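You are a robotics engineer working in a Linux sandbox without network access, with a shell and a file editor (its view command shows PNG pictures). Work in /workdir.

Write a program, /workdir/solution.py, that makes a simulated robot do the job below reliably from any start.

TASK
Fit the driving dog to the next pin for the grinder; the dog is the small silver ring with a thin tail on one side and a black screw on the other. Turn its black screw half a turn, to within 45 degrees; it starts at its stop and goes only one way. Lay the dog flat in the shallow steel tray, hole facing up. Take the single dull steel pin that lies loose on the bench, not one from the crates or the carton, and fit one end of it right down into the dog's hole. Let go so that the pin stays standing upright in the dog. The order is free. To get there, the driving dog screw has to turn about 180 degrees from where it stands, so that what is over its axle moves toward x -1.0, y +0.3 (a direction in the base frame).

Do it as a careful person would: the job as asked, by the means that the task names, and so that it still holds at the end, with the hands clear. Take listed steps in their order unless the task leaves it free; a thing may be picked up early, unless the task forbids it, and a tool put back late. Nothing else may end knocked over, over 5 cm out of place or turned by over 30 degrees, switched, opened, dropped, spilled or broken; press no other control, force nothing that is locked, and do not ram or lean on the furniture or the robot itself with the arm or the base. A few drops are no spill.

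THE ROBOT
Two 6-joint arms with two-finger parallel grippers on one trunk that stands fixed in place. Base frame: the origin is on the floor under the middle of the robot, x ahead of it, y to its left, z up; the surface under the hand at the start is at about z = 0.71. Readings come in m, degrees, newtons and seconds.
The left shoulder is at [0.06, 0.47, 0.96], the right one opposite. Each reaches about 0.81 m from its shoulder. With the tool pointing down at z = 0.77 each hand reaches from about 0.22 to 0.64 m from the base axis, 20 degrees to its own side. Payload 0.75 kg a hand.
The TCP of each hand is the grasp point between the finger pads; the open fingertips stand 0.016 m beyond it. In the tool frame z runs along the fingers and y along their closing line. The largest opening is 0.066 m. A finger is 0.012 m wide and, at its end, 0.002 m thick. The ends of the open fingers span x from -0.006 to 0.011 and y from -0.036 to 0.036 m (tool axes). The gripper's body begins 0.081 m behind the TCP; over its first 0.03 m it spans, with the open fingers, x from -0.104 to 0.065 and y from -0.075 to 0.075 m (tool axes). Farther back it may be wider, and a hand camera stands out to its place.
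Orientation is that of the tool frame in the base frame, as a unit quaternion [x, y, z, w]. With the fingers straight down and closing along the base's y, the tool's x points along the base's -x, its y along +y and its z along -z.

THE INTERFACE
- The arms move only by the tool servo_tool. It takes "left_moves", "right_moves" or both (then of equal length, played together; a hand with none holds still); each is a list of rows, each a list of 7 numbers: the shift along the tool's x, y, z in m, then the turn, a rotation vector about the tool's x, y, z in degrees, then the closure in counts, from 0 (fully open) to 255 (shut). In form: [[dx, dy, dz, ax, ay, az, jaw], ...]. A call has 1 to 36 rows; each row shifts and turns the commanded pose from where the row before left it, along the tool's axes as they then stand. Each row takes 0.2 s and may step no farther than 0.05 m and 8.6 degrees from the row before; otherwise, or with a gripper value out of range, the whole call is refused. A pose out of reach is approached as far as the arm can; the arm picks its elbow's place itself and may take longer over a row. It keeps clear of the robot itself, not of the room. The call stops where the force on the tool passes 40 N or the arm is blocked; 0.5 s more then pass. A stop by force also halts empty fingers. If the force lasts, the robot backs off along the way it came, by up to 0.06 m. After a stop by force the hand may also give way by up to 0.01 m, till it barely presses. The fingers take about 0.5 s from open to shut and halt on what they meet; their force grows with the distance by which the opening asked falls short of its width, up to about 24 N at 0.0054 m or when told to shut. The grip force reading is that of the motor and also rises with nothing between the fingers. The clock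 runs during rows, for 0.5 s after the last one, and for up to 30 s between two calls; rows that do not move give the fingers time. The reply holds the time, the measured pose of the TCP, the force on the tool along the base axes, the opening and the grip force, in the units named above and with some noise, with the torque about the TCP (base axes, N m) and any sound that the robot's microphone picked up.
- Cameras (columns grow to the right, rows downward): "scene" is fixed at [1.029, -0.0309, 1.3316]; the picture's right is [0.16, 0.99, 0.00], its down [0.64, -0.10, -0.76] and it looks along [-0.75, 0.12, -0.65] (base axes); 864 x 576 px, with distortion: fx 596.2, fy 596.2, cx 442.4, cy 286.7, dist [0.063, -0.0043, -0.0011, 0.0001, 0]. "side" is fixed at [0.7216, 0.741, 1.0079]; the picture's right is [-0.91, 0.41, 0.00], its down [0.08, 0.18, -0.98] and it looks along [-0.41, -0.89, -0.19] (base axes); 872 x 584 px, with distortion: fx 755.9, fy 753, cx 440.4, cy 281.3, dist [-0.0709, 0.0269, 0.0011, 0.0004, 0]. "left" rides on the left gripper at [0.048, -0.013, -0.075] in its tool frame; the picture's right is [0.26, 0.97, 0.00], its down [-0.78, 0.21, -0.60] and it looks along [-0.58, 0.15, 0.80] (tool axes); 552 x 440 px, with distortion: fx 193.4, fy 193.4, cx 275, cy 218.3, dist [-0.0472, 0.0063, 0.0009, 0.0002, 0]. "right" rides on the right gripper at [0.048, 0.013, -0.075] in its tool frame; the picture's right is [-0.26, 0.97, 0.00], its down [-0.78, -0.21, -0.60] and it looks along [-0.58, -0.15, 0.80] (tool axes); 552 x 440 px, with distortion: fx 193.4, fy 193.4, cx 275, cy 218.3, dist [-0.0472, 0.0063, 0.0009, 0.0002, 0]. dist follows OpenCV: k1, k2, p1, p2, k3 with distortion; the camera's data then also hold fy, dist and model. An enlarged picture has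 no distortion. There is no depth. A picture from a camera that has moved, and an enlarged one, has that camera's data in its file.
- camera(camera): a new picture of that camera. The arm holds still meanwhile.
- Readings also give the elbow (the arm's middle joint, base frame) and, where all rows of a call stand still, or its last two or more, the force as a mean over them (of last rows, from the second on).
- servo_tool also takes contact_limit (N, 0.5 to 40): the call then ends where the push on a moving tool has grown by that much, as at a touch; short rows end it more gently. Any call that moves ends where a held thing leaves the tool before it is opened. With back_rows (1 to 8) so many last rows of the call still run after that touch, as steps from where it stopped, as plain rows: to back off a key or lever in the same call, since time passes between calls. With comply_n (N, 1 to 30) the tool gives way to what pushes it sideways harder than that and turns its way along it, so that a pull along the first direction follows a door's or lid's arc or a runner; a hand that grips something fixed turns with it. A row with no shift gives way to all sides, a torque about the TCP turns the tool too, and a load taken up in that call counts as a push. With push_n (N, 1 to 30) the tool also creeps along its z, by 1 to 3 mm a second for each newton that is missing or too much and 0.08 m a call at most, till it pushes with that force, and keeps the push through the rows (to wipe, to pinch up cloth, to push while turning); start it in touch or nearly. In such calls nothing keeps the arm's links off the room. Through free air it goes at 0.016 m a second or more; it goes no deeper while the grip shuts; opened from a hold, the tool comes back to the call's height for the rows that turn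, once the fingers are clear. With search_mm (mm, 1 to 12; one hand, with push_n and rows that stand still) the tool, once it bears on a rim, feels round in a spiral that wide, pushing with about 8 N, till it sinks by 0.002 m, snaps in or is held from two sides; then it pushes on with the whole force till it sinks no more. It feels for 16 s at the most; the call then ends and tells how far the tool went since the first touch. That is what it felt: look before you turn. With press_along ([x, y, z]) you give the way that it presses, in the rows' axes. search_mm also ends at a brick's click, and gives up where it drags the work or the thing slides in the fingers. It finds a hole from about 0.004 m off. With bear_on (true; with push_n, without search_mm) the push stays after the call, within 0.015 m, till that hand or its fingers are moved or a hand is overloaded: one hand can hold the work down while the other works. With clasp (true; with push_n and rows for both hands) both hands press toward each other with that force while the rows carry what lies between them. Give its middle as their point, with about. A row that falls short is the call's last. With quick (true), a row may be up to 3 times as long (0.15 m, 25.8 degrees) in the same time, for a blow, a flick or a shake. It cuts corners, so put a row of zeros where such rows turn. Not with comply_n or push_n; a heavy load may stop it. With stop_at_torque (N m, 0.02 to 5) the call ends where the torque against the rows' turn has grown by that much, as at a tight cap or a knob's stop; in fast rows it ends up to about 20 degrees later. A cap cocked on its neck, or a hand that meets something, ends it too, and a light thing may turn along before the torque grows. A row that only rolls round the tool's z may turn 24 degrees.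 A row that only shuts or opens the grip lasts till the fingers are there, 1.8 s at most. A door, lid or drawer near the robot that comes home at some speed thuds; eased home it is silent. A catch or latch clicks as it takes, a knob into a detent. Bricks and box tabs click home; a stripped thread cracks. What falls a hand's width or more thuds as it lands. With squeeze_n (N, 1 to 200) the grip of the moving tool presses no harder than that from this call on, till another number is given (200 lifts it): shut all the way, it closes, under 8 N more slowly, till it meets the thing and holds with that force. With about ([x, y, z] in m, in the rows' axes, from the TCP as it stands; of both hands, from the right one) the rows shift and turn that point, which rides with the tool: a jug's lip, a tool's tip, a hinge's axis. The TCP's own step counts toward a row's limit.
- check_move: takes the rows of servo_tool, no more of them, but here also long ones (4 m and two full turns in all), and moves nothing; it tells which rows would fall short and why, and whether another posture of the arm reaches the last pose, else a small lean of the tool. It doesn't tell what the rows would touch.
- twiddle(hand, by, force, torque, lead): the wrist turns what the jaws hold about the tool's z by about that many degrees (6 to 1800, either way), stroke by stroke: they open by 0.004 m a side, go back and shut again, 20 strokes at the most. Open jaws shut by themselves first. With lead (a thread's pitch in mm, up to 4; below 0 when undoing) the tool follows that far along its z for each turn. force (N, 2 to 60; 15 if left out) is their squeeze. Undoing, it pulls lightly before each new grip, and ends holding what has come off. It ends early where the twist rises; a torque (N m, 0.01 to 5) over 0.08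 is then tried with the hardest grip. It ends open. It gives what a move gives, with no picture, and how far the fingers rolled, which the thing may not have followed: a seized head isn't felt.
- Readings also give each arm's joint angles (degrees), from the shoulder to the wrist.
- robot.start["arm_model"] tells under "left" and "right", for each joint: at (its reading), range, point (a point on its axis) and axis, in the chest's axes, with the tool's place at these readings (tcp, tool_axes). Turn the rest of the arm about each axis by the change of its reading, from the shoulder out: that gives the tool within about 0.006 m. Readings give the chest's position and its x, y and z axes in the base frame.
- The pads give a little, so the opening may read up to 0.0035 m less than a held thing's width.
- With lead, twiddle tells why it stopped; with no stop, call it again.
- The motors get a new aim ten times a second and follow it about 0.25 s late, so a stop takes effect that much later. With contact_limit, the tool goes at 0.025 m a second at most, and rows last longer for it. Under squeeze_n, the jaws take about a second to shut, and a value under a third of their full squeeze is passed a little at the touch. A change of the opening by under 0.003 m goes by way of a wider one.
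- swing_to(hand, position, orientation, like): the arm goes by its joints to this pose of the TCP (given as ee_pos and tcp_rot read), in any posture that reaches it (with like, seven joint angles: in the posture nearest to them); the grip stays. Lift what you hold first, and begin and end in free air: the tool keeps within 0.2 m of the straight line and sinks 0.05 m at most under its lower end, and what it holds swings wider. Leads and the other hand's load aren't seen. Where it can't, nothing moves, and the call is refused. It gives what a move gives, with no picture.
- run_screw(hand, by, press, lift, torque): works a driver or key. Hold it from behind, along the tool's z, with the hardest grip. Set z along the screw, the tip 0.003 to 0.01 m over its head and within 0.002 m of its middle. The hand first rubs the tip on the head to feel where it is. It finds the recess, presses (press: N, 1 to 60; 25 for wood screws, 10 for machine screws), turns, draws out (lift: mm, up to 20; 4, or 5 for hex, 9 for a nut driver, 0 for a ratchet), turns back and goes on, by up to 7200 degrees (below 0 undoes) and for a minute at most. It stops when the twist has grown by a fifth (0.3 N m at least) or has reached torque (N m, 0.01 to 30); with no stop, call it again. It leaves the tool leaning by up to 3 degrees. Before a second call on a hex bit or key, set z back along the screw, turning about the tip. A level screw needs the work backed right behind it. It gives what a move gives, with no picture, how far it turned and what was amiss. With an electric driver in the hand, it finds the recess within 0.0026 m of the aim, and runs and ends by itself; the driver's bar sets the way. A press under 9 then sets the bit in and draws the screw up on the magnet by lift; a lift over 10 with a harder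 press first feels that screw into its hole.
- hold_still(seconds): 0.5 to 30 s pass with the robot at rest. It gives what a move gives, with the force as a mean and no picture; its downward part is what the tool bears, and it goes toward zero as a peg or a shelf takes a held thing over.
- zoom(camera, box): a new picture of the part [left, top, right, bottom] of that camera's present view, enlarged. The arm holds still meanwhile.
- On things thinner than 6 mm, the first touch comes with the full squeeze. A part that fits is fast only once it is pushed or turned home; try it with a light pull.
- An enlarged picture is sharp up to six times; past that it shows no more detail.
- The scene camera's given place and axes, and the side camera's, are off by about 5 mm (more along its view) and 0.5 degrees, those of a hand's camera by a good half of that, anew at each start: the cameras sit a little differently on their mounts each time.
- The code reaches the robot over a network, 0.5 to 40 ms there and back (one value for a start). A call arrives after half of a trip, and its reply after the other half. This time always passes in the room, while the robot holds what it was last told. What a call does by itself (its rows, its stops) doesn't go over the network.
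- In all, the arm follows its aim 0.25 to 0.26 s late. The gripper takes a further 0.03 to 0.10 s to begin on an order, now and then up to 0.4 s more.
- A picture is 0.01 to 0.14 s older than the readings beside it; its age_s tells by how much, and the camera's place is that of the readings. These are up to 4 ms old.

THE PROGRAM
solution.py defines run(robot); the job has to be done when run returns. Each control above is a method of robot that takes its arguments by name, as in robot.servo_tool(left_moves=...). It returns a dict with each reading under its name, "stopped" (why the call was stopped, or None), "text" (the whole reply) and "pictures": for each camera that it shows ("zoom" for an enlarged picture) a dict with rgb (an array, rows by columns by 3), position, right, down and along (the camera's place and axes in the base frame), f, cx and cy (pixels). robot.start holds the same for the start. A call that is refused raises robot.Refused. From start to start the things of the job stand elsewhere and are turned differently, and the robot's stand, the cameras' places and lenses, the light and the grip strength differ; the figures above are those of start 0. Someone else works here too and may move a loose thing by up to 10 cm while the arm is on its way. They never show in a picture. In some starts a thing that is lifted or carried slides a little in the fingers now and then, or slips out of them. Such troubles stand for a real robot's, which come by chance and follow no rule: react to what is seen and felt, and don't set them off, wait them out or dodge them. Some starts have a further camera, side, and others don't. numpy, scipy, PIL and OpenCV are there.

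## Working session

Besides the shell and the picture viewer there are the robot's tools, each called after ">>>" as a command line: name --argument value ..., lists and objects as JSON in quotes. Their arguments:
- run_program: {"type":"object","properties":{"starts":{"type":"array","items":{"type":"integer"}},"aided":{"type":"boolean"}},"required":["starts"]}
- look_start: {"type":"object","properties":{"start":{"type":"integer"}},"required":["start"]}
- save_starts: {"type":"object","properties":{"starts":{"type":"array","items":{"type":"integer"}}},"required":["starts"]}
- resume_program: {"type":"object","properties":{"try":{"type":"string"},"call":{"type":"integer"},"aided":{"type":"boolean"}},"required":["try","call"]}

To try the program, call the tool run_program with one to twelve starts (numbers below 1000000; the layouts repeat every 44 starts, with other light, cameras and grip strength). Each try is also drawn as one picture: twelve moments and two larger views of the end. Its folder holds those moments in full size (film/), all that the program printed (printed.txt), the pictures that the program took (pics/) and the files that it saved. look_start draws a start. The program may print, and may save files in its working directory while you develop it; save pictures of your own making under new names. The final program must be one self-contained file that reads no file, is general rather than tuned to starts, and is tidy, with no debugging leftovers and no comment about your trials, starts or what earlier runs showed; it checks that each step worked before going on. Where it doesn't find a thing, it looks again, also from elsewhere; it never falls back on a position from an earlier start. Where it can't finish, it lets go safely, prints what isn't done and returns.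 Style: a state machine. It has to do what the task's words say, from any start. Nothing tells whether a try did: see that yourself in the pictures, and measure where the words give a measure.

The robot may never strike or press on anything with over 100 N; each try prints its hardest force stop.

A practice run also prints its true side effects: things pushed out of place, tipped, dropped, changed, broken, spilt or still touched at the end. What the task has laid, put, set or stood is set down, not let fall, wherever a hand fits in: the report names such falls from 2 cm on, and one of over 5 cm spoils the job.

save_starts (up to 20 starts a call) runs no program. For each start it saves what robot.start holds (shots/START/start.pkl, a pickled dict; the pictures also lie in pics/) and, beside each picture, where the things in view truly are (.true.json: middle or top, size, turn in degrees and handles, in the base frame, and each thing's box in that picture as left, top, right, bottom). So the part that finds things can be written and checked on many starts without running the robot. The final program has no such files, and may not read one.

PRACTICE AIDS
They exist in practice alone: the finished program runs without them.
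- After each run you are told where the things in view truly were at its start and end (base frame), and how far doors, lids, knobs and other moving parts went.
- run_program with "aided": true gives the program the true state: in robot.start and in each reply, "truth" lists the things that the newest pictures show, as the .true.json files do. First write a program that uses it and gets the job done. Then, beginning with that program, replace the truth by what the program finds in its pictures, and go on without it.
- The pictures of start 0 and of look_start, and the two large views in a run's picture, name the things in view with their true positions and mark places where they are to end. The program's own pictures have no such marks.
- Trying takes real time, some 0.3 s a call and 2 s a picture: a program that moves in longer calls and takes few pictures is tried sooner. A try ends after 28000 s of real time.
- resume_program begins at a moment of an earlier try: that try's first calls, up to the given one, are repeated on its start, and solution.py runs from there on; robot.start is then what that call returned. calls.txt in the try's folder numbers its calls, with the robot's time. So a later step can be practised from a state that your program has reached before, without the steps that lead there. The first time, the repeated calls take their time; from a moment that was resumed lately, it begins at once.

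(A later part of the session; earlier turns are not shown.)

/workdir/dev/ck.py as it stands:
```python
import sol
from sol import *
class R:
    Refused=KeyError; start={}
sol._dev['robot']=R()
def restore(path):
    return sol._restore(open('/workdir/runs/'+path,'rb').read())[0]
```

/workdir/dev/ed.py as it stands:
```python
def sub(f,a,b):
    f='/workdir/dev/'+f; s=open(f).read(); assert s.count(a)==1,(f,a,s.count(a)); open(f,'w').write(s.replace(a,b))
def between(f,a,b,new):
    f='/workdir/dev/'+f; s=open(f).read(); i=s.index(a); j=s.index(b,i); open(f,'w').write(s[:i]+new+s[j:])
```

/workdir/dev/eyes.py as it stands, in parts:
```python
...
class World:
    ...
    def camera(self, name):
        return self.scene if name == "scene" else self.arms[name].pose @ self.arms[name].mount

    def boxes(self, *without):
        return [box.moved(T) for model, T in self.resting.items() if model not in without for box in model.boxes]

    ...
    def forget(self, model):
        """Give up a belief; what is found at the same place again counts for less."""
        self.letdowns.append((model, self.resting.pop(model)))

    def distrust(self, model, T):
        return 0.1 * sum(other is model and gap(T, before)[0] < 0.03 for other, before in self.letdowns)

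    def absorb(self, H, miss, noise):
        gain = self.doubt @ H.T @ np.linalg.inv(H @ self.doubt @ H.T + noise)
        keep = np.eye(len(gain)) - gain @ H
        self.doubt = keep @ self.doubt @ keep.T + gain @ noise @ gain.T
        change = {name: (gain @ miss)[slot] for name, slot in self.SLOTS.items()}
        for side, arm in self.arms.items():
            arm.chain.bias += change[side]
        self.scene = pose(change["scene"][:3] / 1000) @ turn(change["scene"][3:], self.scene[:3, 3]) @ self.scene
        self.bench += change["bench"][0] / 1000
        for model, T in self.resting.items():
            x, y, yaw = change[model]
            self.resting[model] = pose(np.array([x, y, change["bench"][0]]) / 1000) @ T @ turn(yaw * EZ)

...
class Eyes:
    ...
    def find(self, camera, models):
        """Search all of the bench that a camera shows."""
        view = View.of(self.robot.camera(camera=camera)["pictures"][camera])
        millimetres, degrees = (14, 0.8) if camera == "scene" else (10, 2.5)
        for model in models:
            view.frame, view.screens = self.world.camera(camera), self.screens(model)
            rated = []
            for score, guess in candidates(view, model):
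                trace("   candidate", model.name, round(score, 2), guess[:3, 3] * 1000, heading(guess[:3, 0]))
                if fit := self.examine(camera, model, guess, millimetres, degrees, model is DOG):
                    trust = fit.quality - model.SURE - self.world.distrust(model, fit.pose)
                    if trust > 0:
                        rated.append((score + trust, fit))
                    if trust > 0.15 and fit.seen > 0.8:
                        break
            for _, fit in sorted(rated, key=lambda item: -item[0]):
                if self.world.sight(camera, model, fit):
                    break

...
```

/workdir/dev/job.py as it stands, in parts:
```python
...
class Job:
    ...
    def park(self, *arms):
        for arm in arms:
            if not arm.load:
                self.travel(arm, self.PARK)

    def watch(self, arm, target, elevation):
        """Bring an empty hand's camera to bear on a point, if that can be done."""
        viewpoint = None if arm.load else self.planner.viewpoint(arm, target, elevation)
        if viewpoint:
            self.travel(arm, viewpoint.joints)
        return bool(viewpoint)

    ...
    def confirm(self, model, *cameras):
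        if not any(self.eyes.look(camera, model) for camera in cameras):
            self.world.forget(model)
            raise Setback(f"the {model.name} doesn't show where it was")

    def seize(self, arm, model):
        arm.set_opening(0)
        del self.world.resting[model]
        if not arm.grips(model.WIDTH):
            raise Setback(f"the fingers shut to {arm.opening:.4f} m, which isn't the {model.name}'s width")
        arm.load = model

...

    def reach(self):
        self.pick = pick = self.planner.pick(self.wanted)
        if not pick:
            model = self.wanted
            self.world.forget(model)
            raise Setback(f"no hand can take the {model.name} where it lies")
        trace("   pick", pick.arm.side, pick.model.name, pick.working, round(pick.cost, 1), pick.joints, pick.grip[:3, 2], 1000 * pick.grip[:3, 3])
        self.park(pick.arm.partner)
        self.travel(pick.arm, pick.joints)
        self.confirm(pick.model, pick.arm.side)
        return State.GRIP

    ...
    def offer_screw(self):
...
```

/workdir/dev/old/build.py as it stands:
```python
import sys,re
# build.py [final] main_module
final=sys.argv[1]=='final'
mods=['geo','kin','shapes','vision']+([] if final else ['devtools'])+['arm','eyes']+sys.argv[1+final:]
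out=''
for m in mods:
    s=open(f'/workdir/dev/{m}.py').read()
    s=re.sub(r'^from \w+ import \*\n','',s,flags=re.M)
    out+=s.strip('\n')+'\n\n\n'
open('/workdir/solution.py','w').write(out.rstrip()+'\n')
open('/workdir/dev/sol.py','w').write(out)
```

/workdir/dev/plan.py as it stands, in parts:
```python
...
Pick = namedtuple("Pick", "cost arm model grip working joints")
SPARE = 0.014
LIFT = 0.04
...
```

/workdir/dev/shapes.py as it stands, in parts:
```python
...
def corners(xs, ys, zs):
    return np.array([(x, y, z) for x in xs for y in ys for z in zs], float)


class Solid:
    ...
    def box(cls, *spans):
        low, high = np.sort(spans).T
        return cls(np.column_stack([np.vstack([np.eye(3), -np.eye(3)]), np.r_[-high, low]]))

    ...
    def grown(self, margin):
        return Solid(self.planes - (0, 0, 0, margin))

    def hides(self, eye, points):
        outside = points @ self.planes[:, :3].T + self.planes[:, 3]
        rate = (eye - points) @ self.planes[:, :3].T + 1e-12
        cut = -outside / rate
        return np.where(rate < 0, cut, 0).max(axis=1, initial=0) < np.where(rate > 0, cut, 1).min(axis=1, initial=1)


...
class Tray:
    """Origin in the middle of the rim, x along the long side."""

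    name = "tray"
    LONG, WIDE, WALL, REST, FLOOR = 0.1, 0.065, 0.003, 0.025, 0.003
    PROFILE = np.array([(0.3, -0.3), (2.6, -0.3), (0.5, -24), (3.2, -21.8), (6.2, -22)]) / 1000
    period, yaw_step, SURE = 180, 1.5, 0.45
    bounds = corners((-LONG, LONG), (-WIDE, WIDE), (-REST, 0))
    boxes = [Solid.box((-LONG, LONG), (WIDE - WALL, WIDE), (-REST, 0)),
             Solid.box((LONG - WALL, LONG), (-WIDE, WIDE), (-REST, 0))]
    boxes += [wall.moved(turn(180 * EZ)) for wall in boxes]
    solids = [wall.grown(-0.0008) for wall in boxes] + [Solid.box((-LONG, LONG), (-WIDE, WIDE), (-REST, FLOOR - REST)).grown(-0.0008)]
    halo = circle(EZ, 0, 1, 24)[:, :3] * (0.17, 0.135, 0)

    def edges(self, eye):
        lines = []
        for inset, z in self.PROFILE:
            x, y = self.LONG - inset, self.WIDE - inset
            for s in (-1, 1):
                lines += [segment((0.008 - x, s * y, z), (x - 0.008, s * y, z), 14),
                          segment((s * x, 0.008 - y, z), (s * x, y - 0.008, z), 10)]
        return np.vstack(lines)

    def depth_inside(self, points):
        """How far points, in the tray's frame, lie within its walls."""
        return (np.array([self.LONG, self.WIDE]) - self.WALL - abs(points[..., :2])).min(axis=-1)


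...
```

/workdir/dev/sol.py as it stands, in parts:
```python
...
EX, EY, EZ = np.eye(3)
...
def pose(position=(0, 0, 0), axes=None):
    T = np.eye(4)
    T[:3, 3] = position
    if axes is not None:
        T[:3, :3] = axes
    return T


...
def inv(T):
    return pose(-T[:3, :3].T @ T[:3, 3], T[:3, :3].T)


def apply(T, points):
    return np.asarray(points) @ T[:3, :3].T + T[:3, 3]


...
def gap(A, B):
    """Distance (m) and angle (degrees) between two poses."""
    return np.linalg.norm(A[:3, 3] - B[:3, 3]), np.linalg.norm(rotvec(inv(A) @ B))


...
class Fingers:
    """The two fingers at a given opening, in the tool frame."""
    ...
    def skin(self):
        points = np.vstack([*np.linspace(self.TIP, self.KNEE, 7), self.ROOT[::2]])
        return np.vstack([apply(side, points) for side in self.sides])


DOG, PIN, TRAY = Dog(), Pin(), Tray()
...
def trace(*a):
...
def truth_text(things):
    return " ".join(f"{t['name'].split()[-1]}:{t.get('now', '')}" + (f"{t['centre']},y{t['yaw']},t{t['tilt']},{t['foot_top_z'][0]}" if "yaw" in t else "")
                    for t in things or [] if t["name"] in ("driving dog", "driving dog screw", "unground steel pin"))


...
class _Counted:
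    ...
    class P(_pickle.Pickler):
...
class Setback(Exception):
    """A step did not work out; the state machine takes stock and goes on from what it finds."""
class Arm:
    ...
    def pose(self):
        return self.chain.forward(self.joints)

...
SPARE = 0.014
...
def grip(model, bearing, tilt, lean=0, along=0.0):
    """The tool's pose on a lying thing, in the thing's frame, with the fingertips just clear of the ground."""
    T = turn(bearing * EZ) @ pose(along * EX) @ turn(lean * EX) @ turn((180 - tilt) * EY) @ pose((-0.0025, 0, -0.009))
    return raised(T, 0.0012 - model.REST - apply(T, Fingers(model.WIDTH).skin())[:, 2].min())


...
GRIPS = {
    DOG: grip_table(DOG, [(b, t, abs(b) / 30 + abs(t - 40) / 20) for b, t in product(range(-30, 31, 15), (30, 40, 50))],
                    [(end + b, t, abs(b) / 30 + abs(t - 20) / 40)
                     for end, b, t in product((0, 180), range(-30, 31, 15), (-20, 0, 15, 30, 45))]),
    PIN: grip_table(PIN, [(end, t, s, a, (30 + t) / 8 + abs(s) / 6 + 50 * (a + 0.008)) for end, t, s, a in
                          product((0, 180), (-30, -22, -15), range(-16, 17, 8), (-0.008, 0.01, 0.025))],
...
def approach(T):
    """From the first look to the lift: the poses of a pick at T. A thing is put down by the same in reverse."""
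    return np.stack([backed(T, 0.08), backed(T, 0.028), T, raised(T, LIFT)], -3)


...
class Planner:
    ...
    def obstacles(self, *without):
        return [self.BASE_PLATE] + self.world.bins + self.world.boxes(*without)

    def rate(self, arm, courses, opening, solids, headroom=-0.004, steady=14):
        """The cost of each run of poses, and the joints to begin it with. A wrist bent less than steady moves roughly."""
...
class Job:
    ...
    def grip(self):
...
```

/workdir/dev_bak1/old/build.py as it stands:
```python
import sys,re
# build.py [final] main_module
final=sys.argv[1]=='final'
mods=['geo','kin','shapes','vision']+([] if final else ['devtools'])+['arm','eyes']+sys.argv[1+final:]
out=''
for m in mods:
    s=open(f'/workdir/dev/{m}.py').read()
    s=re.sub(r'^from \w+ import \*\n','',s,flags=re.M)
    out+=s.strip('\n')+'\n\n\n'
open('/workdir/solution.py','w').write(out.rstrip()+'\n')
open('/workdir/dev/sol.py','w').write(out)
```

View /workdir/pics/a.png

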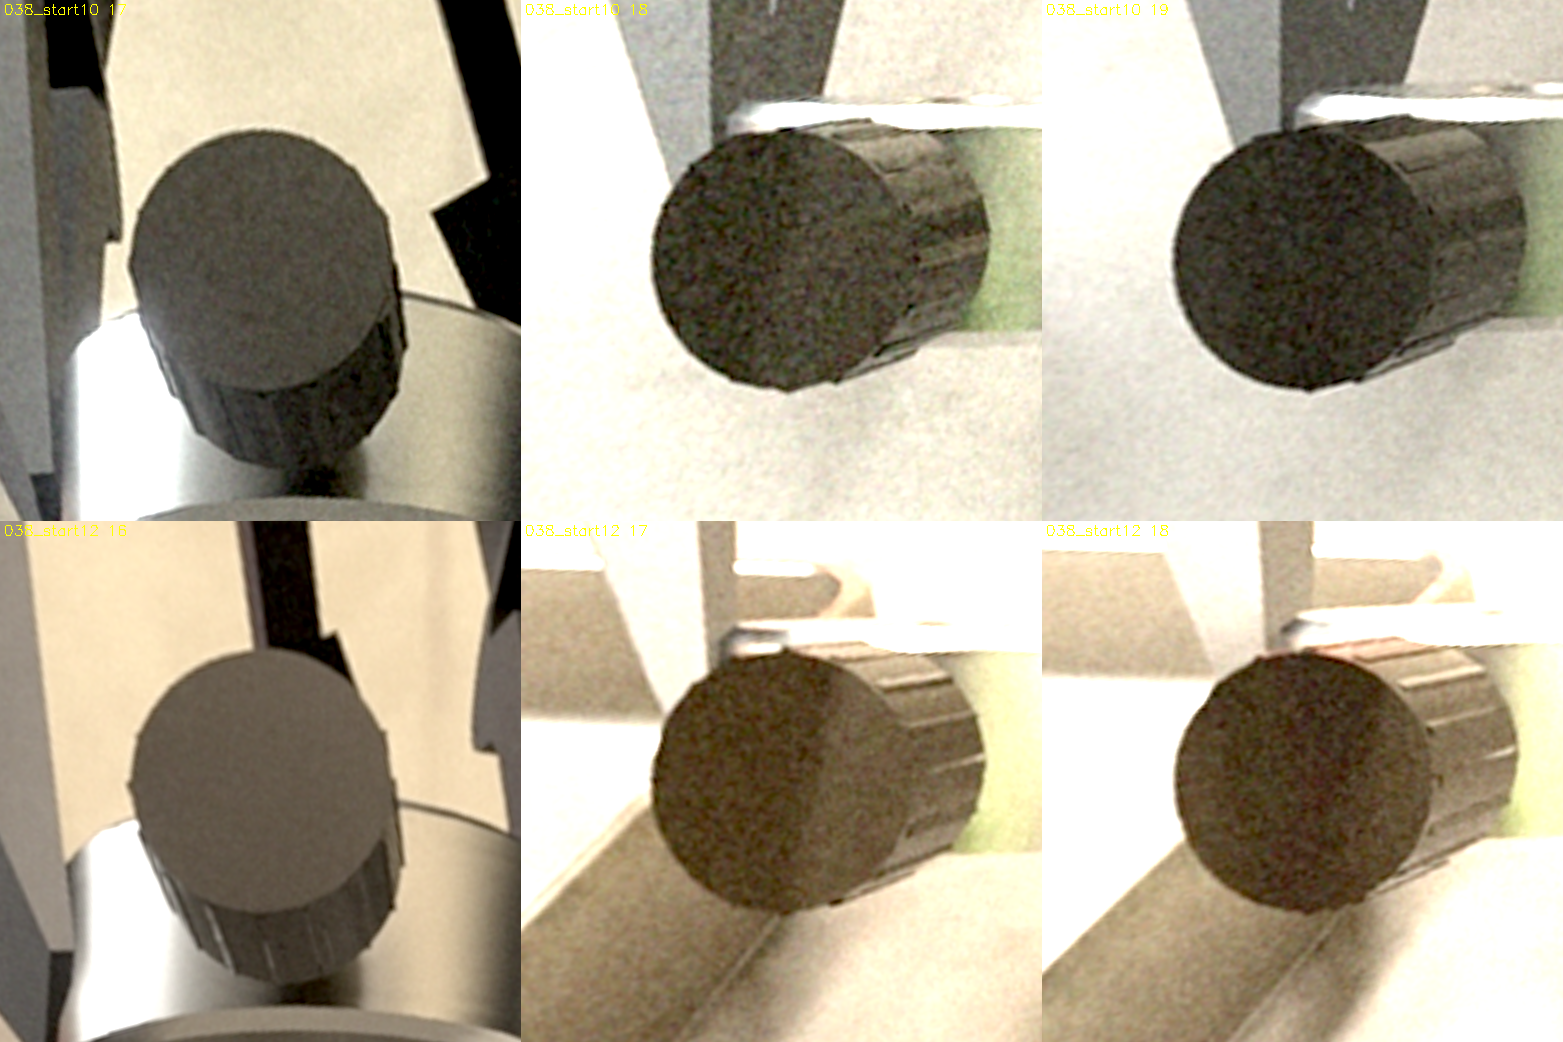

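```bash
cd /workdir/dev; cat > exp10.py <<'E'
from job import *
def experiment(job, state):
    arm = job.holder
    arm.jaw = 131
    r = arm.robot.servo_tool(**{arm.side + "_moves": [[0, 0, 0, 0, 0, 0, arm.jaw]]})
    print(r[arm.side + "_opening"], r[arm.side + "_grasp_force"], truth_text(r.get("truth"))[:70])
    try:
        job.offer_screw()
    except Setback as e:
        print(e)
    print(arm.opening, arm.reply[arm.side + "_grasp_force"], truth_text(arm.reply.get("truth"))[:70])
E
python3 build.py exp=exp10 ck=/workdir/runs/038_start10/ck/0021_OFFER_SCREW.pkl
```

```text
(no output)
```

>>> resume_program --try "038_start10" --call 21 --aided true

```text
start 10: the program ran to its end; ended at 49 s after 4 calls; force stops 0; side effects: dog is still touched; dog doesn't lie flat; picture: runs/044_start10/film.png
truly, at the start (base frame, m): driving dog screw middle [0.278, 0.078, 0.717], turned to 0.0 degrees (shut 0.0, open 450.0); driving dog middle [0.267, 0.034, 0.717], turned 76.0 degrees; steel tray top [0.519, 0.03, 0.713], turned 91.0 degrees; unground steel pin middle [0.429, -0.178, 0.716], turned -4.0 degrees; driving dog bore top [0.271, 0.05, 0.71], turned 56.0 degrees; steel tray middle [0.519, 0.03, 0.722], turned 91.0 degrees; supplies drawer middle [0.415, 0.35, 0.607], slid to 0.0 (shut 0.0, open 0.3); tool drawer middle [0.415, -0.15, 0.607], slid to 0.0 (shut 0.0, open 0.3); ground steel pin middle [0.677, 0.654, 0.822], turned -173.0 degrees
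truly, at the end (base frame, m): driving dog screw middle [0.354, 0.026, 0.771], turned to 0.0 degrees (shut 0.0, open 450.0); driving dog middle [0.354, -0.015, 0.752], turned 90.0 degrees; steel tray top [0.519, 0.03, 0.713], turned 91.0 degrees; unground steel pin middle [0.429, -0.178, 0.716], turned -4.0 degrees; driving dog bore top [0.354, 0.003, 0.752], turned 68.0 degrees; steel tray middle [0.519, 0.03, 0.722], turned 91.0 degrees; tool drawer middle [0.415, -0.15, 0.607], slid to 0.0 (shut 0.0, open 0.3); supplies drawer middle [0.415, 0.35, 0.607], slid to 0.0 (shut 0.0, open 0.3); rubber stamp middle [0.75, -0.07, 0.749], turned 90.0 degrees; ground steel pin middle [0.677, 0.654, 0.822], turned -173.0 degrees; grey pin crate middle [0.668, 0.689, 0.858], turned 97.0 degrees; ground steel pin middle [0.676, 0.666, 0.822], turned -173.0 degrees; ground steel pin middle [0.672, 0.678, 0.822], turned -173.0 degrees; ground steel pin middle [0.673, 0.697, 0.832], turned 7.0 degrees; ground steel pin middle [0.673, 0.691, 0.822], turned -173.0 degrees; ground steel pin middle [0.671, 0.709, 0.832], turned 7.0 degrees
truly, parts that move: driving dog screw turns from 0 (shut) to 450 (open) degrees: 0 at the start, 0 to 0 on the way, 0 at the end; supplies drawer slides from 0 (shut) to 300 (open) mm: 0 at the start, 0 to 0 on the way, 0 at the end; tool drawer slides from 0 (shut) to 300 (open) mm: 0 at the start, 0 to 0 on the way, 0 at the end
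0.0335 5.2 screw:0.0 dog:[0.267, 0.034, 0.759],y76.0,t0,0.752 pin:[0.429, -0.178,
0.0335 5.5 screw:0.0 dog:[0.354, -0.015, 0.752],y90.0,t25,0.731 pin:[0.429, -0.17
```

```bash
cd /workdir/dev; cat > t23.py <<'E'
from ck import *
J=restore('038_start12/ck/0071_REACH.pkl'); P=J.planner; W=J.world
T0=W.resting[PIN]; print(T0[:3,3])
g=GRIPS[PIN]
for dx in (0.01,0.005,0,-0.005,-0.01):
  for a in J.arms.values():
    tools=pose(dx*EX)@T0@g.poses
    for hr in (-0.004,-0.006):
        c,j=P.rate(a,approach(tools),PIN.WIDTH+SPARE,P.obstacles(PIN),hr)
        print(dx,a.side,hr,np.isfinite(c).sum(),c.min().round(1),end=' | ')
  print()
for s in (0,8,16,24):
    T=grip(PIN,0,0,s); print(s, (apply(T,Fingers(0.026).skin())[:,2].min()+0.006).round(4), inv(T)[:3,3].round(4))
E
python3 t23.py
```

```text
[ 0.24 -0.19  0.72]
0.01 left -0.004 1 5.0 | 0.01 left -0.006 1 5.0 | 0.01 right -0.004 25 2.4 | 0.01 right -0.006 53 2.0 | 
0.005 left -0.004 1 5.5 | 0.005 left -0.006 1 5.5 | 0.005 right -0.004 16 2.8 | 0.005 right -0.006 40 2.1 | 
0 left -0.004 0 inf | 0 left -0.006 0 inf | 0 right -0.004 0 inf | 0 right -0.006 20 2.2 | 
-0.005 left -0.004 0 inf | -0.005 left -0.006 0 inf | -0.005 right -0.004 0 inf | -0.005 right -0.006 14 2.4 | 
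-0.01 left -0.004 0 inf | -0.01 left -0.006 0 inf | -0.01 right -0.004 0 inf | -0.01 right -0.006 5 2.8 | 
0 0.0012 [0.   0.   0.01]
8 0.0002 [ 0.   -0.    0.01]
16 -0.0007 [ 0.   -0.    0.01]
24 -0.0016 [ 0.   -0.    0.01]
```

```bash
cd /workdir/dev; python3 - <<'E'
from ed import *
sub('plan.py','SPARE = 0.014','SPARE = 0.01')
sub('shapes.py','''    bounds = corners((-LONG, LONG), (-WIDE, WIDE), (-REST, 0))
''','''    bounds = core = corners((-LONG, LONG), (-WIDE, WIDE), (-REST, 0))
''')
between('eyes.py','    def distrust(','    def absorb(','''    def distrust(self, camera, model, T):
        """What speaks against a find: it was given up there before, or it shows in line with something else."""
        eye = self.camera(camera)[:3, 3]
        beyond = eye + 1.5 * (apply(T, model.core) - eye)
        in_line = np.any([box.grown(0.003).hides(eye, beyond) for box in self.boxes(model)], axis=0)
        again = sum(other is model and gap(T, before)[0] < 0.03 for other, before in self.letdowns)
        return 0.1 * again + 0.25 * in_line.mean() ** 2

''')
sub('eyes.py','self.world.distrust(model, fit.pose)','self.world.distrust(camera, model, fit.pose)')
sub('eyes.py','''        """Give up a belief; what is found at the same place again counts for less."""
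''','')
between('job.py','    def reach(','        trace("   pick"','''    def reach(self):
        model = self.wanted
        pick = self.planner.pick(model)
        if not pick:
            self.look_closer(model)
            pick = self.planner.pick(model)
        if not pick:
            self.world.forget(model)
            raise Setback(f"no hand can take the {model.name} where it lies")
        self.pick = pick
''')
sub('job.py','''    def seize(''','''    def look_closer(self, model):
        place = self.world.resting[model][:3, 3]
        arm = min(self.arms.values(), key=lambda arm: np.linalg.norm(arm.chain.shoulder - place))
        self.park(arm.partner)
        self.watch(arm, place, 65)
        self.confirm(model, arm.side)

    def seize(''')
sub('job.py','self.confirm(pick.model, pick.arm.side)','self.confirm(model, pick.arm.side)')
E
python3 build.py; grep -h "fingers q" ../runs/0[23]*/out.txt | sed -E 's/.*q=([0-9.]+).*/\1/' | sort | head -5 | tr '\n' ' '
```

```text
0.68 0.68 0.71 0.72 0.73 
```

>>> run_program --starts '[12,15,16,17,18,19,20,21,22,24,25,26]' --aided true

```text
start 12: the program ran to its end; ended at 1234 s after 633 calls; force stops 0; side effects: none; picture: runs/045_start12/film.png
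truly, at the start (base frame, m): driving dog screw middle [0.319, 0.028, 0.717], turned to 0.0 degrees (shut 0.0, open 450.0); driving dog middle [0.311, -0.016, 0.717], turned 80.0 degrees; steel tray top [0.508, -0.029, 0.713], turned 175.0 degrees; unground steel pin middle [0.238, -0.189, 0.716], turned -97.0 degrees; driving dog bore top [0.314, 0.0, 0.71], turned 60.0 degrees; steel tray middle [0.508, -0.029, 0.722], turned 175.0 degrees; tool drawer middle [0.415, -0.15, 0.607], slid to 0.0 (shut 0.0, open 0.3); supplies drawer middle [0.415, 0.35, 0.607], slid to 0.0 (shut 0.0, open 0.3)
truly, at the end (base frame, m): driving dog screw middle [0.499, -0.012, 0.721], turned to 180.3 degrees (shut 0.0, open 450.0); driving dog middle [0.459, -0.032, 0.721], turned 26.0 degrees; steel tray top [0.508, -0.029, 0.713], turned 175.0 degrees; unground steel pin middle [0.238, -0.189, 0.716], turned -97.0 degrees; driving dog bore top [0.474, -0.025, 0.714], turned 6.0 degrees; red reject bin middle [0.63, -0.44, 0.772], turned -90.0 degrees; grey pin crate middle [0.668, 0.689, 0.858], turned 97.0 degrees; ground steel pin middle [0.672, 0.678, 0.822], turned -173.0 degrees; ground steel pin middle [0.673, 0.697, 0.832], turned 7.0 degrees; ground steel pin middle [0.673, 0.691, 0.822], turned -173.0 degrees; ground steel pin middle [0.671, 0.709, 0.832], turned 7.0 degrees; ground steel pin middle [0.668, 0.721, 0.832], turned -173.0 degrees
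truly, parts that move: driving dog screw turns from 0 (shut) to 450 (open) degrees: 0 at the start, 0 to 180.3 on the way, 180.3 at the end; tool drawer slides from 0 (shut) to 300 (open) mm: 0 at the start, 0 to 0 on the way, 0 at the end; supplies drawer slides from 0 (shut) to 300 (open) mm: 0 at the start, 0 to 0 on the way, 0 at the end; screw tip slides from 0 (shut) to 1 (open) mm: 0.5 at the start, 0.5 to 0.5 on the way, 0.5 at the end; degreaser spray bottle trigger turns from 0 (shut) to 20 (open) degrees: -0 at the start, -0 to -0 on the way, -0 at the end
GRIP: the dog doesn't show where it was
REACH: the pin doesn't show where it was
REACH: the pin doesn't show where it was
REACH: no hand can take the pin where it lies
GRIP: the pin doesn't show where it was
REACH: the pin doesn't show where it was
REACH: the pin doesn't show where it was
REACH: no hand can take the pin where it lies
SURVEY: not found: pin
REACH: the pin doesn't show where it was
SURVEY: not found: pin
REACH: no hand can take the pin where it lies
Stopped. Not done: standing the pin in the dog

start 15: the program ran to its end; ended at 325 s after 158 calls; force stops 0; side effects: none; picture: runs/045_start15/film.png
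truly, at the start (base frame, m): driving dog screw middle [0.329, -0.091, 0.717], turned to 0.0 degrees (shut 0.0, open 450.0); driving dog middle [0.289, -0.07, 0.717], turned -27.0 degrees; steel tray top [0.502, -0.071, 0.713], turned 44.0 degrees; unground steel pin middle [0.357, -0.254, 0.716], turned 29.0 degrees; driving dog bore top [0.304, -0.078, 0.71], turned -47.0 degrees; red reject bin middle [0.63, -0.49, 0.772], turned -90.0 degrees; steel tray middle [0.502, -0.071, 0.722], turned 44.0 degrees; tool drawer middle [0.415, -0.2, 0.607], slid to 0.0 (shut 0.0, open 0.3); index card middle [0.74, -0.26, 0.711], turned -90.0 degrees; ink pad middle [0.82, -0.42, 0.718], turned 180.0 degrees
truly, at the end (base frame, m): driving dog screw middle [0.475, -0.066, 0.721], turned to 180.7 degrees (shut 0.0, open 450.0); driving dog middle [0.478, -0.111, 0.721], turned 94.0 degrees; steel tray top [0.502, -0.071, 0.713], turned 44.0 degrees; unground steel pin middle [0.477, -0.095, 0.789], turned 131.0 degrees; driving dog bore top [0.477, -0.095, 0.714], turned 74.0 degrees; red reject bin middle [0.63, -0.49, 0.772], turned -90.0 degrees; grey pin crate middle [0.668, 0.639, 0.858], turned 97.0 degrees; lower grey crate middle [0.668, 0.639, 0.761], turned 97.0 degrees
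truly, parts that move: driving dog screw turns from 0 (shut) to 450 (open) degrees: 0 at the start, 0 to 180.7 on the way, 180.7 at the end; tool drawer slides from 0 (shut) to 300 (open) mm: 0 at the start, 0 to 0 on the way, 0 at the end; supplies drawer slides from 0 (shut) to 300 (open) mm: 0 at the start, 0 to 0 on the way, 0 at the end; screw tip slides from 0 (shut) to 1 (open) mm: 0.5 at the start, 0.5 to 0.5 on the way, 0.5 at the end; comparator plunger slides from 0 (shut) to 5 (open) mm: -0 at the start, -0 to -0 on the way, -0 at the end
REACH: the pin doesn't show where it was
Done: the screw is turned by 180 degrees and the pin stands in the dog, in the tray.

start 16: the program ran to its end; ended at 262 s after 122 calls; force stops 0; side effects: none; picture: runs/045_start16/film.png
truly, at the start (base frame, m): driving dog screw middle [0.327, -0.047, 0.717], turned to 0.0 degrees (shut 0.0, open 450.0); driving dog middle [0.327, -0.002, 0.717], turned -90.0 degrees; steel tray top [0.498, -0.025, 0.713], turned -159.0 degrees; unground steel pin middle [0.285, -0.18, 0.716], turned -135.0 degrees; driving dog bore top [0.327, -0.019, 0.71], turned -110.0 degrees; steel tray middle [0.498, -0.025, 0.722], turned -159.0 degrees; red reject bin middle [0.63, -0.44, 0.772], turned -90.0 degrees
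truly, at the end (base frame, m): driving dog screw middle [0.451, -0.074, 0.721], turned to 180.8 degrees (shut 0.0, open 450.0); driving dog middle [0.45, -0.029, 0.721], turned -89.0 degrees; steel tray top [0.498, -0.025, 0.713], turned -159.0 degrees; unground steel pin middle [0.45, -0.045, 0.789], turned -140.0 degrees; driving dog bore top [0.45, -0.045, 0.714], turned -109.0 degrees; red reject bin middle [0.63, -0.44, 0.772], turned -90.0 degrees; grey pin crate middle [0.668, 0.689, 0.858], turned 97.0 degrees
truly, parts that move: driving dog screw turns from 0 (shut) to 450 (open) degrees: 0 at the start, 0 to 180.8 on the way, 180.8 at the end; supplies drawer slides from 0 (shut) to 300 (open) mm: 0 at the start, 0 to 0 on the way, 0 at the end; screw tip slides from 0 (shut) to 1 (open) mm: 0.5 at the start, 0.5 to 0.5 on the way, 0.5 at the end; tool drawer slides from 0 (shut) to 300 (open) mm: 0 at the start, 0 to 0 on the way, 0 at the end
Done: the screw is turned by 180 degrees and the pin stands in the dog, in the tray.

start 17: the program ran to its end; ended at 264 s after 124 calls; force stops 0; side effects: none; picture: runs/045_start17/film.png
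truly, at the start (base frame, m): driving dog screw middle [0.282, -0.098, 0.717], turned to 0.0 degrees (shut 0.0, open 450.0); driving dog middle [0.291, -0.054, 0.717], turned -102.0 degrees; steel tray top [0.482, 0.008, 0.713], turned -173.0 degrees; unground steel pin middle [0.371, -0.149, 0.716], turned 11.0 degrees; driving dog bore top [0.288, -0.07, 0.71], turned -122.0 degrees; steel tray middle [0.482, 0.008, 0.722], turned -173.0 degrees; red reject bin middle [0.63, -0.39, 0.772], turned -90.0 degrees; rubber stamp middle [0.75, -0.02, 0.749], turned 90.0 degrees
truly, at the end (base frame, m): driving dog screw middle [0.478, -0.021, 0.721], turned to 182.6 degrees (shut 0.0, open 450.0); driving dog middle [0.436, -0.006, 0.721], turned -19.0 degrees; steel tray top [0.482, 0.008, 0.713], turned -173.0 degrees; unground steel pin middle [0.451, -0.012, 0.789], turned 158.0 degrees; driving dog bore top [0.451, -0.012, 0.714], turned -39.0 degrees; red reject bin middle [0.63, -0.39, 0.772], turned -90.0 degrees; grey pin crate middle [0.668, 0.739, 0.858], turned 97.0 degrees; supplies drawer middle [0.415, 0.4, 0.607], slid to 0.0 (shut 0.0, open 0.3)
truly, parts that move: driving dog screw turns from 0 (shut) to 450 (open) degrees: 0 at the start, 0 to 182.6 on the way, 182.6 at the end; screw tip slides from 0 (shut) to 1 (open) mm: 0.5 at the start, 0.5 to 0.5 on the way, 0.5 at the end; supplies drawer slides from 0 (shut) to 300 (open) mm: 0 at the start, 0 to 0 on the way, 0 at the end
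Done: the screw is turned by 180 degrees and the pin stands in the dog, in the tray.

start 18: the program ran to its end; ended at 271 s after 126 calls; force stops 0; side effects: none; picture: runs/045_start18/film.png
truly, at the start (base frame, m): driving dog screw middle [0.37, -0.121, 0.717], turned to 0.0 degrees (shut 0.0, open 450.0); driving dog middle [0.381, -0.165, 0.717], turned 103.0 degrees; steel tray top [0.557, -0.183, 0.713], turned 76.0 degrees; unground steel pin middle [0.327, -0.283, 0.716], turned 6.0 degrees; driving dog bore top [0.377, -0.149, 0.71], turned 83.0 degrees; red reject bin middle [0.63, -0.49, 0.772], turned -90.0 degrees; steel tray middle [0.557, -0.183, 0.722], turned 76.0 degrees; tool drawer middle [0.415, -0.2, 0.607], slid to 0.0 (shut 0.0, open 0.3); index card middle [0.74, -0.26, 0.711], turned -90.0 degrees
truly, at the end (base frame, m): driving dog screw middle [0.53, -0.185, 0.721], turned to 180.8 degrees (shut 0.0, open 450.0); driving dog middle [0.539, -0.229, 0.721], turned 102.0 degrees; steel tray top [0.557, -0.183, 0.713], turned 76.0 degrees; unground steel pin middle [0.535, -0.213, 0.789], turned -9.0 degrees; driving dog bore top [0.535, -0.213, 0.714], turned 82.0 degrees; red reject bin middle [0.63, -0.49, 0.772], turned -90.0 degrees; grey pin crate middle [0.668, 0.639, 0.858], turned 97.0 degrees; steel tray middle [0.557, -0.183, 0.722], turned 76.0 degrees; lower grey crate middle [0.668, 0.639, 0.761], turned 97.0 degrees
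truly, parts that move: driving dog screw turns from 0 (shut) to 450 (open) degrees: 0 at the start, 0 to 180.8 on the way, 180.8 at the end; tool drawer slides from 0 (shut) to 300 (open) mm: 0 at the start, 0 to 0 on the way, 0 at the end; supplies drawer slides from 0 (shut) to 300 (open) mm: 0 at the start, 0 to 0 on the way, 0 at the end; screw tip slides from 0 (shut) to 1 (open) mm: 0.5 at the start, 0.5 to 0.5 on the way, 0.5 at the end; comparator plunger slides from 0 (shut) to 5 (open) mm: -0 at the start, -0 to -0 on the way, -0 at the end
Done: the screw is turned by 179 degrees and the pin stands in the dog, in the tray.

start 19: the program ran to its end; ended at 299 s after 133 calls; force stops 0; side effects: none; picture: runs/045_start19/film.png
truly, at the start (base frame, m): driving dog screw middle [0.316, 0.119, 0.717], turned to 0.0 degrees (shut 0.0, open 450.0); driving dog middle [0.314, 0.075, 0.717], turned 87.0 degrees; steel tray top [0.549, 0.06, 0.713], turned -48.0 degrees; unground steel pin middle [0.435, -0.156, 0.716], turned 80.0 degrees; driving dog bore top [0.315, 0.091, 0.71], turned 67.0 degrees; steel tray middle [0.549, 0.06, 0.722], turned -48.0 degrees; supplies drawer middle [0.415, 0.4, 0.607], slid to 0.0 (shut 0.0, open 0.3); tool drawer middle [0.415, -0.1, 0.607], slid to 0.0 (shut 0.0, open 0.3)
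truly, at the end (base frame, m): driving dog screw middle [0.518, 0.037, 0.721], turned to 180.5 degrees (shut 0.0, open 450.0); driving dog middle [0.509, 0.081, 0.721], turned -79.0 degrees; steel tray top [0.549, 0.06, 0.713], turned -48.0 degrees; unground steel pin middle [0.512, 0.065, 0.789], turned -49.0 degrees; driving dog bore top [0.512, 0.065, 0.714], turned -99.0 degrees; red reject bin middle [0.63, -0.39, 0.772], turned -90.0 degrees; grey pin crate middle [0.668, 0.739, 0.858], turned 97.0 degrees
truly, parts that move: driving dog screw turns from 0 (shut) to 450 (open) degrees: 0 at the start, 0 to 180.6 on the way, 180.5 at the end; supplies drawer slides from 0 (shut) to 300 (open) mm: 0 at the start, 0 to 0 on the way, 0 at the end; tool drawer slides from 0 (shut) to 300 (open) mm: 0 at the start, 0 to 0 on the way, 0 at the end; screw tip slides from 0 (shut) to 1 (open) mm: 0.5 at the start, 0.5 to 0.5 on the way, 0.5 at the end; comparator arm turns from 0 (shut) to 100 (open) degrees: 100 at the start, 100 to 100 on the way, 100 at the end
Done: the screw is turned by 180 degrees and the pin stands in the dog, in the tray.

start 20: the program ran to its end; ended at 307 s after 148 calls; force stops 0; side effects: none; picture: runs/045_start20/film.png
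truly, at the start (base frame, m): driving dog screw middle [0.314, -0.054, 0.717], turned to 0.0 degrees (shut 0.0, open 450.0); driving dog middle [0.276, -0.03, 0.717], turned -32.0 degrees; steel tray top [0.568, 0.083, 0.713], turned -110.0 degrees; unground steel pin middle [0.367, -0.142, 0.716], turned -131.0 degrees; driving dog bore top [0.29, -0.039, 0.71], turned -52.0 degrees; steel tray middle [0.568, 0.083, 0.722], turned -110.0 degrees; red reject bin middle [0.63, -0.44, 0.772], turned -90.0 degrees; supplies drawer middle [0.415, 0.35, 0.607], slid to 0.0 (shut 0.0, open 0.3); index card middle [0.74, -0.21, 0.711], turned -90.0 degrees
truly, at the end (base frame, m): driving dog screw middle [0.569, 0.013, 0.721], turned to 180.6 degrees (shut 0.0, open 450.0); driving dog middle [0.54, 0.047, 0.721], turned -50.0 degrees; steel tray top [0.568, 0.083, 0.713], turned -110.0 degrees; unground steel pin middle [0.55, 0.035, 0.789], turned -49.0 degrees; driving dog bore top [0.55, 0.035, 0.714], turned -70.0 degrees; red reject bin middle [0.63, -0.44, 0.772], turned -90.0 degrees; grey pin crate middle [0.668, 0.689, 0.858], turned 97.0 degrees; ground steel pin middle [0.673, 0.697, 0.832], turned 7.0 degrees; ground steel pin middle [0.673, 0.691, 0.822], turned -173.0 degrees; ground steel pin middle [0.67, 0.709, 0.832], turned 7.0 degrees; ground steel pin middle [0.668, 0.721, 0.832], turned -173.0 degrees
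truly, parts that move: driving dog screw turns from 0 (shut) to 450 (open) degrees: 0 at the start, 0 to 180.6 on the way, 180.6 at the end; supplies drawer slides from 0 (shut) to 300 (open) mm: 0 at the start, 0 to 0 on the way, 0 at the end; tool drawer slides from 0 (shut) to 300 (open) mm: 0 at the start, 0 to 0 on the way, 0 at the end; screw tip slides from 0 (shut) to 1 (open) mm: 0.5 at the start, 0.5 to 0.5 on the way, 0.5 at the end; comparator plunger slides from 0 (shut) to 5 (open) mm: -0 at the start, -0 to -0 on the way, -0 at the end; comparator arm turns from 0 (shut) to 100 (open) degrees: 100 at the start, 100 to 100 on the way, 100 at the end; comparator needle turns from -140 (shut) to 140 (open) degrees: -135 at the start, -135 to -135 on the way, -135 at the end
Done: the screw is turned by 180 degrees and the pin stands in the dog, in the tray.

start 21: the program ran to its end; ended at 318 s after 146 calls; force stops 0; side effects: none; picture: runs/045_start21/film.png
truly, at the start (base frame, m): driving dog screw middle [0.419, 0.087, 0.717], turned to 0.0 degrees (shut 0.0, open 450.0); driving dog middle [0.432, 0.043, 0.717], turned 105.0 degrees; steel tray top [0.533, -0.191, 0.713], turned -134.0 degrees; unground steel pin middle [0.305, -0.079, 0.716], turned 93.0 degrees; driving dog bore top [0.427, 0.059, 0.71], turned 85.0 degrees; steel tray middle [0.533, -0.191, 0.722], turned -134.0 degrees; tool drawer middle [0.399, -0.188, 0.607], slid to 0.0 (shut 0.0, open 0.3); rubber stamp middle [0.693, -0.368, 0.749], turned 45.0 degrees; index card middle [0.587, -0.46, 0.711], turned -135.0 degrees
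truly, at the end (base frame, m): driving dog screw middle [0.504, -0.178, 0.721], turned to 180.2 degrees (shut 0.0, open 450.0); driving dog middle [0.5, -0.223, 0.721], turned 85.0 degrees; steel tray top [0.533, -0.191, 0.713], turned -134.0 degrees; unground steel pin middle [0.501, -0.206, 0.789], turned -179.0 degrees; driving dog bore top [0.501, -0.206, 0.714], turned 65.0 degrees; red reject bin middle [0.346, -0.545, 0.772], turned -135.0 degrees; index card middle [0.587, -0.46, 0.711], turned -135.0 degrees; rubber stamp middle [0.693, -0.368, 0.749], turned 45.0 degrees; steel tray middle [0.533, -0.191, 0.722], turned -134.0 degrees; ink pad middle [0.53, -0.629, 0.718], turned 135.0 degrees; paint brush middle [0.693, -0.523, 0.718], turned -137.0 degrees
truly, parts that move: driving dog screw turns from 0 (shut) to 450 (open) degrees: 0 at the start, 0 to 180.2 on the way, 180.2 at the end; tool drawer slides from 0 (shut) to 300 (open) mm: 0 at the start, 0 to 0 on the way, 0 at the end; supplies drawer slides from 0 (shut) to 300 (open) mm: 0 at the start, 0 to 0 on the way, 0 at the end; screw tip slides from 0 (shut) to 1 (open) mm: 0.5 at the start, 0.5 to 0.5 on the way, 0.5 at the end
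GRIP: the dog doesn't show where it was
Done: the screw is turned by 180 degrees and the pin stands in the dog, in the tray.

start 22: the program ran to its end; ended at 293 s after 138 calls; force stops 0; side effects: none; picture: runs/045_start22/film.png
truly, at the start (base frame, m): driving dog screw middle [0.322, -0.048, 0.717], turned to 0.0 degrees (shut 0.0, open 450.0); driving dog middle [0.286, -0.021, 0.717], turned -35.0 degrees; steel tray top [0.607, 0.068, 0.713], turned 114.0 degrees; unground steel pin middle [0.304, -0.109, 0.716], turned -178.0 degrees; driving dog bore top [0.299, -0.031, 0.71], turned -55.0 degrees; red reject bin middle [0.63, -0.39, 0.772], turned -90.0 degrees; steel tray middle [0.607, 0.068, 0.722], turned 114.0 degrees; index card middle [0.74, -0.16, 0.711], turned -90.0 degrees; ink pad middle [0.82, -0.32, 0.718], turned 180.0 degrees
truly, at the end (base frame, m): driving dog screw middle [0.618, 0.04, 0.721], turned to 180.4 degrees (shut 0.0, open 450.0); driving dog middle [0.587, 0.072, 0.721], turned -46.0 degrees; steel tray top [0.607, 0.068, 0.713], turned 114.0 degrees; unground steel pin middle [0.598, 0.061, 0.789], turned -129.0 degrees; driving dog bore top [0.598, 0.06, 0.714], turned -66.0 degrees; red reject bin middle [0.63, -0.39, 0.772], turned -90.0 degrees; supplies drawer middle [0.415, 0.4, 0.607], slid to 0.0 (shut 0.0, open 0.3); grey pin crate middle [0.668, 0.739, 0.858], turned 97.0 degrees
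truly, parts that move: driving dog screw turns from 0 (shut) to 450 (open) degrees: 0 at the start, 0 to 180.4 on the way, 180.4 at the end; tool drawer slides from 0 (shut) to 300 (open) mm: 0 at the start, 0 to 0 on the way, 0 at the end; supplies drawer slides from 0 (shut) to 300 (open) mm: 0 at the start, 0 to 0 on the way, 0 at the end; screw tip slides from 0 (shut) to 1 (open) mm: 0.5 at the start, 0.5 to 0.5 on the way, 0.5 at the end; comparator plunger slides from 0 (shut) to 5 (open) mm: -0 at the start, -0 to -0 on the way, -0 at the end; comparator arm turns from 0 (shut) to 100 (open) degrees: 100 at the start, 100 to 100 on the way, 100 at the end; comparator needle turns from -140 (shut) to 140 (open) degrees: -135 at the start, -135 to -135 on the way, -135 at the end; degreaser spray bottle trigger turns from 0 (shut) to 20 (open) degrees: -0 at the start, -0 to -0 on the way, -0 at the end
GRIP: the dog doesn't show where it was
Done: the screw is turned by 180 degrees and the pin stands in the dog, in the tray.

start 24: the program ran to its end; ended at 415 s after 201 calls; force stops 0; side effects: none; picture: runs/045_start24/film.png
truly, at the start (base frame, m): driving dog screw middle [0.372, -0.05, 0.717], turned to 0.0 degrees (shut 0.0, open 450.0); driving dog middle [0.407, -0.079, 0.717], turned 140.0 degrees; steel tray top [0.593, -0.062, 0.713], turned -150.0 degrees; unground steel pin middle [0.393, -0.271, 0.716], turned 77.0 degrees; driving dog bore top [0.394, -0.068, 0.71], turned 120.0 degrees; tool drawer middle [0.465, -0.3, 0.607], slid to 0.0 (shut 0.0, open 0.3); steel tray middle [0.593, -0.062, 0.722], turned -150.0 degrees; supplies drawer middle [0.465, 0.2, 0.607], slid to 0.0 (shut 0.0, open 0.3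)
truly, at the end (base frame, m): driving dog screw middle [0.576, -0.054, 0.721], turned to 180.7 degrees (shut 0.0, open 450.0); driving dog middle [0.559, -0.096, 0.721], turned 69.0 degrees; steel tray top [0.593, -0.062, 0.713], turned -150.0 degrees; unground steel pin middle [0.565, -0.081, 0.789], turned 120.0 degrees; driving dog bore top [0.565, -0.081, 0.714], turned 49.0 degrees; grey pin crate middle [0.718, 0.539, 0.858], turned 97.0 degrees; ground steel pin middle [0.718, 0.571, 0.832], turned -173.0 degrees; ground steel pin middle [0.718, 0.584, 0.832], turned -173.0 degrees; ground steel pin middle [0.714, 0.595, 0.832], turned -173.0 degrees; ground steel pin middle [0.713, 0.608, 0.832], turned -173.0 degrees; ground steel pin middle [0.715, 0.62, 0.832], turned 7.0 degrees; ground steel pin middle [0.711, 0.632, 0.832], turned -173.0 degrees; ground steel pin middle [0.709, 0.645, 0.832], turned -173.0 degrees; ground steel pin middle [0.706, 0.657, 0.832], turned -173.0 degrees; lower grey crate middle [0.718, 0.539, 0.761], turned 97.0 degrees; red reject bin middle [0.68, -0.59, 0.772], turned -90.0 degrees
truly, parts that move: driving dog screw turns from 0 (shut) to 450 (open) degrees: 0 at the start, 0 to 180.7 on the way, 180.7 at the end; tool drawer slides from 0 (shut) to 300 (open) mm: 0 at the start, 0 to 0 on the way, 0 at the end; supplies drawer slides from 0 (shut) to 300 (open) mm: 0 at the start, 0 to 0 on the way, 0 at the end; screw tip slides from 0 (shut) to 1 (open) mm: 0.5 at the start, 0.5 to 0.5 on the way, 0.5 at the end; comparator arm turns from 0 (shut) to 100 (open) degrees: 100 at the start, 100 to 100 on the way, 100 at the end
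REACH: the pin doesn't show where it was
REACH: the pin doesn't show where it was
Done: the screw is turned by 179 degrees and the pin stands in the dog, in the tray.

start 25: the program ran to its end; ended at 252 s after 123 calls; force stops 0; side effects: none; picture: runs/045_start25/film.png
truly, at the start (base frame, m): driving dog screw middle [0.517, -0.006, 0.717], turned to 0.0 degrees (shut 0.0, open 450.0); driving dog middle [0.53, -0.049, 0.717], turned 107.0 degrees; steel tray top [0.586, -0.269, 0.713], turned -180.0 degrees; unground steel pin middle [0.369, -0.192, 0.716], turned -8.0 degrees; driving dog bore top [0.525, -0.033, 0.71], turned 87.0 degrees; steel tray middle [0.586, -0.269, 0.722], turned -180.0 degrees; tool drawer middle [0.47, -0.188, 0.607], slid to 0.0 (shut 0.0, open 0.3); flat screwdriver middle [0.375, -0.177, 0.599], turned 42.0 degrees; red reject bin middle [0.417, -0.544, 0.772], turned -135.0 degrees; index card middle [0.658, -0.46, 0.711], turned -135.0 degrees; spare driving dog middle [0.521, -0.068, 0.591], turned 135.0 degrees; rubber stamp middle [0.764, -0.368, 0.749], turned 45.0 degrees
truly, at the end (base frame, m): driving dog screw middle [0.537, -0.244, 0.721], turned to 181.6 degrees (shut 0.0, open 450.0); driving dog middle [0.56, -0.283, 0.721], turned 121.0 degrees; steel tray top [0.586, -0.269, 0.713], turned -180.0 degrees; unground steel pin middle [0.552, -0.269, 0.789], turned -76.0 degrees; driving dog bore top [0.552, -0.269, 0.714], turned 101.0 degrees; red reject bin middle [0.417, -0.544, 0.772], turned -135.0 degrees; steel tray middle [0.586, -0.269, 0.722], turned -180.0 degrees; index card middle [0.658, -0.46, 0.711], turned -135.0 degrees; ink pad middle [0.601, -0.629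, 0.718], turned 135.0 degrees; rubber stamp middle [0.764, -0.368, 0.749], turned 45.0 degrees
truly, parts that move: driving dog screw turns from 0 (shut) to 450 (open) degrees: 0 at the start, 0 to 181.6 on the way, 181.6 at the end; tool drawer slides from 0 (shut) to 300 (open) mm: 0 at the start, 0 to 0 on the way, 0 at the end; supplies drawer slides from 0 (shut) to 300 (open) mm: 0 at the start, 0 to 0 on the way, 0 at the end; screw tip slides from 0 (shut) to 1 (open) mm: 0.5 at the start, 0.5 to 0.5 on the way, 0.5 at the end
Done: the screw is turned by 181 degrees and the pin stands in the dog, in the tray.

start 26: the program ran to its end; ended at 298 s after 136 calls; force stops 0; side effects: none; picture: runs/045_start26/film.png
truly, at the start (base frame, m): driving dog screw middle [0.428, 0.051, 0.717], turned to 0.0 degrees (shut 0.0, open 450.0); driving dog middle [0.403, 0.013, 0.717], turned 57.0 degrees; steel tray top [0.577, -0.013, 0.713], turned 164.0 degrees; unground steel pin middle [0.332, -0.22, 0.716], turned 99.0 degrees; driving dog bore top [0.412, 0.027, 0.71], turned 37.0 degrees; steel tray middle [0.577, -0.013, 0.722], turned 164.0 degrees; supplies drawer middle [0.465, 0.35, 0.607], slid to 0.0 (shut 0.0, open 0.3); tool drawer middle [0.465, -0.15, 0.607], slid to 0.0 (shut 0.0, open 0.3)
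truly, at the end (base frame, m): driving dog screw middle [0.566, 0.016, 0.721], turned to 180.6 degrees (shut 0.0, open 450.0); driving dog middle [0.53, -0.012, 0.721], turned 38.0 degrees; steel tray top [0.577, -0.013, 0.713], turned 164.0 degrees; unground steel pin middle [0.543, -0.002, 0.789], turned -160.0 degrees; driving dog bore top [0.543, -0.002, 0.714], turned 18.0 degrees; red reject bin middle [0.68, -0.44, 0.772], turned -90.0 degrees; grey pin crate middle [0.718, 0.689, 0.858], turned 97.0 degrees
truly, parts that move: driving dog screw turns from 0 (shut) to 450 (open) degrees: 0 at the start, 0 to 180.6 on the way, 180.6 at the end; supplies drawer slides from 0 (shut) to 300 (open) mm: 0 at the start, 0 to 0 on the way, 0 at the end; tool drawer slides from 0 (shut) to 300 (open) mm: 0 at the start, 0 to 0 on the way, 0 at the end; screw tip slides from 0 (shut) to 1 (open) mm: 0.5 at the start, 0.5 to 0.5 on the way, 0.5 at the end; comparator plunger slides from 0 (shut) to 5 (open) mm: -0 at the start, -0 to -0 on the way, -0 at the end; comparator arm turns from 0 (shut) to 100 (open) degrees: 100 at the start, 100 to 100 on the way, 100 at the end
REACH: the dog doesn't show where it was
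Done: the screw is turned by 180 degrees and the pin stands in the dog, in the tray.
```

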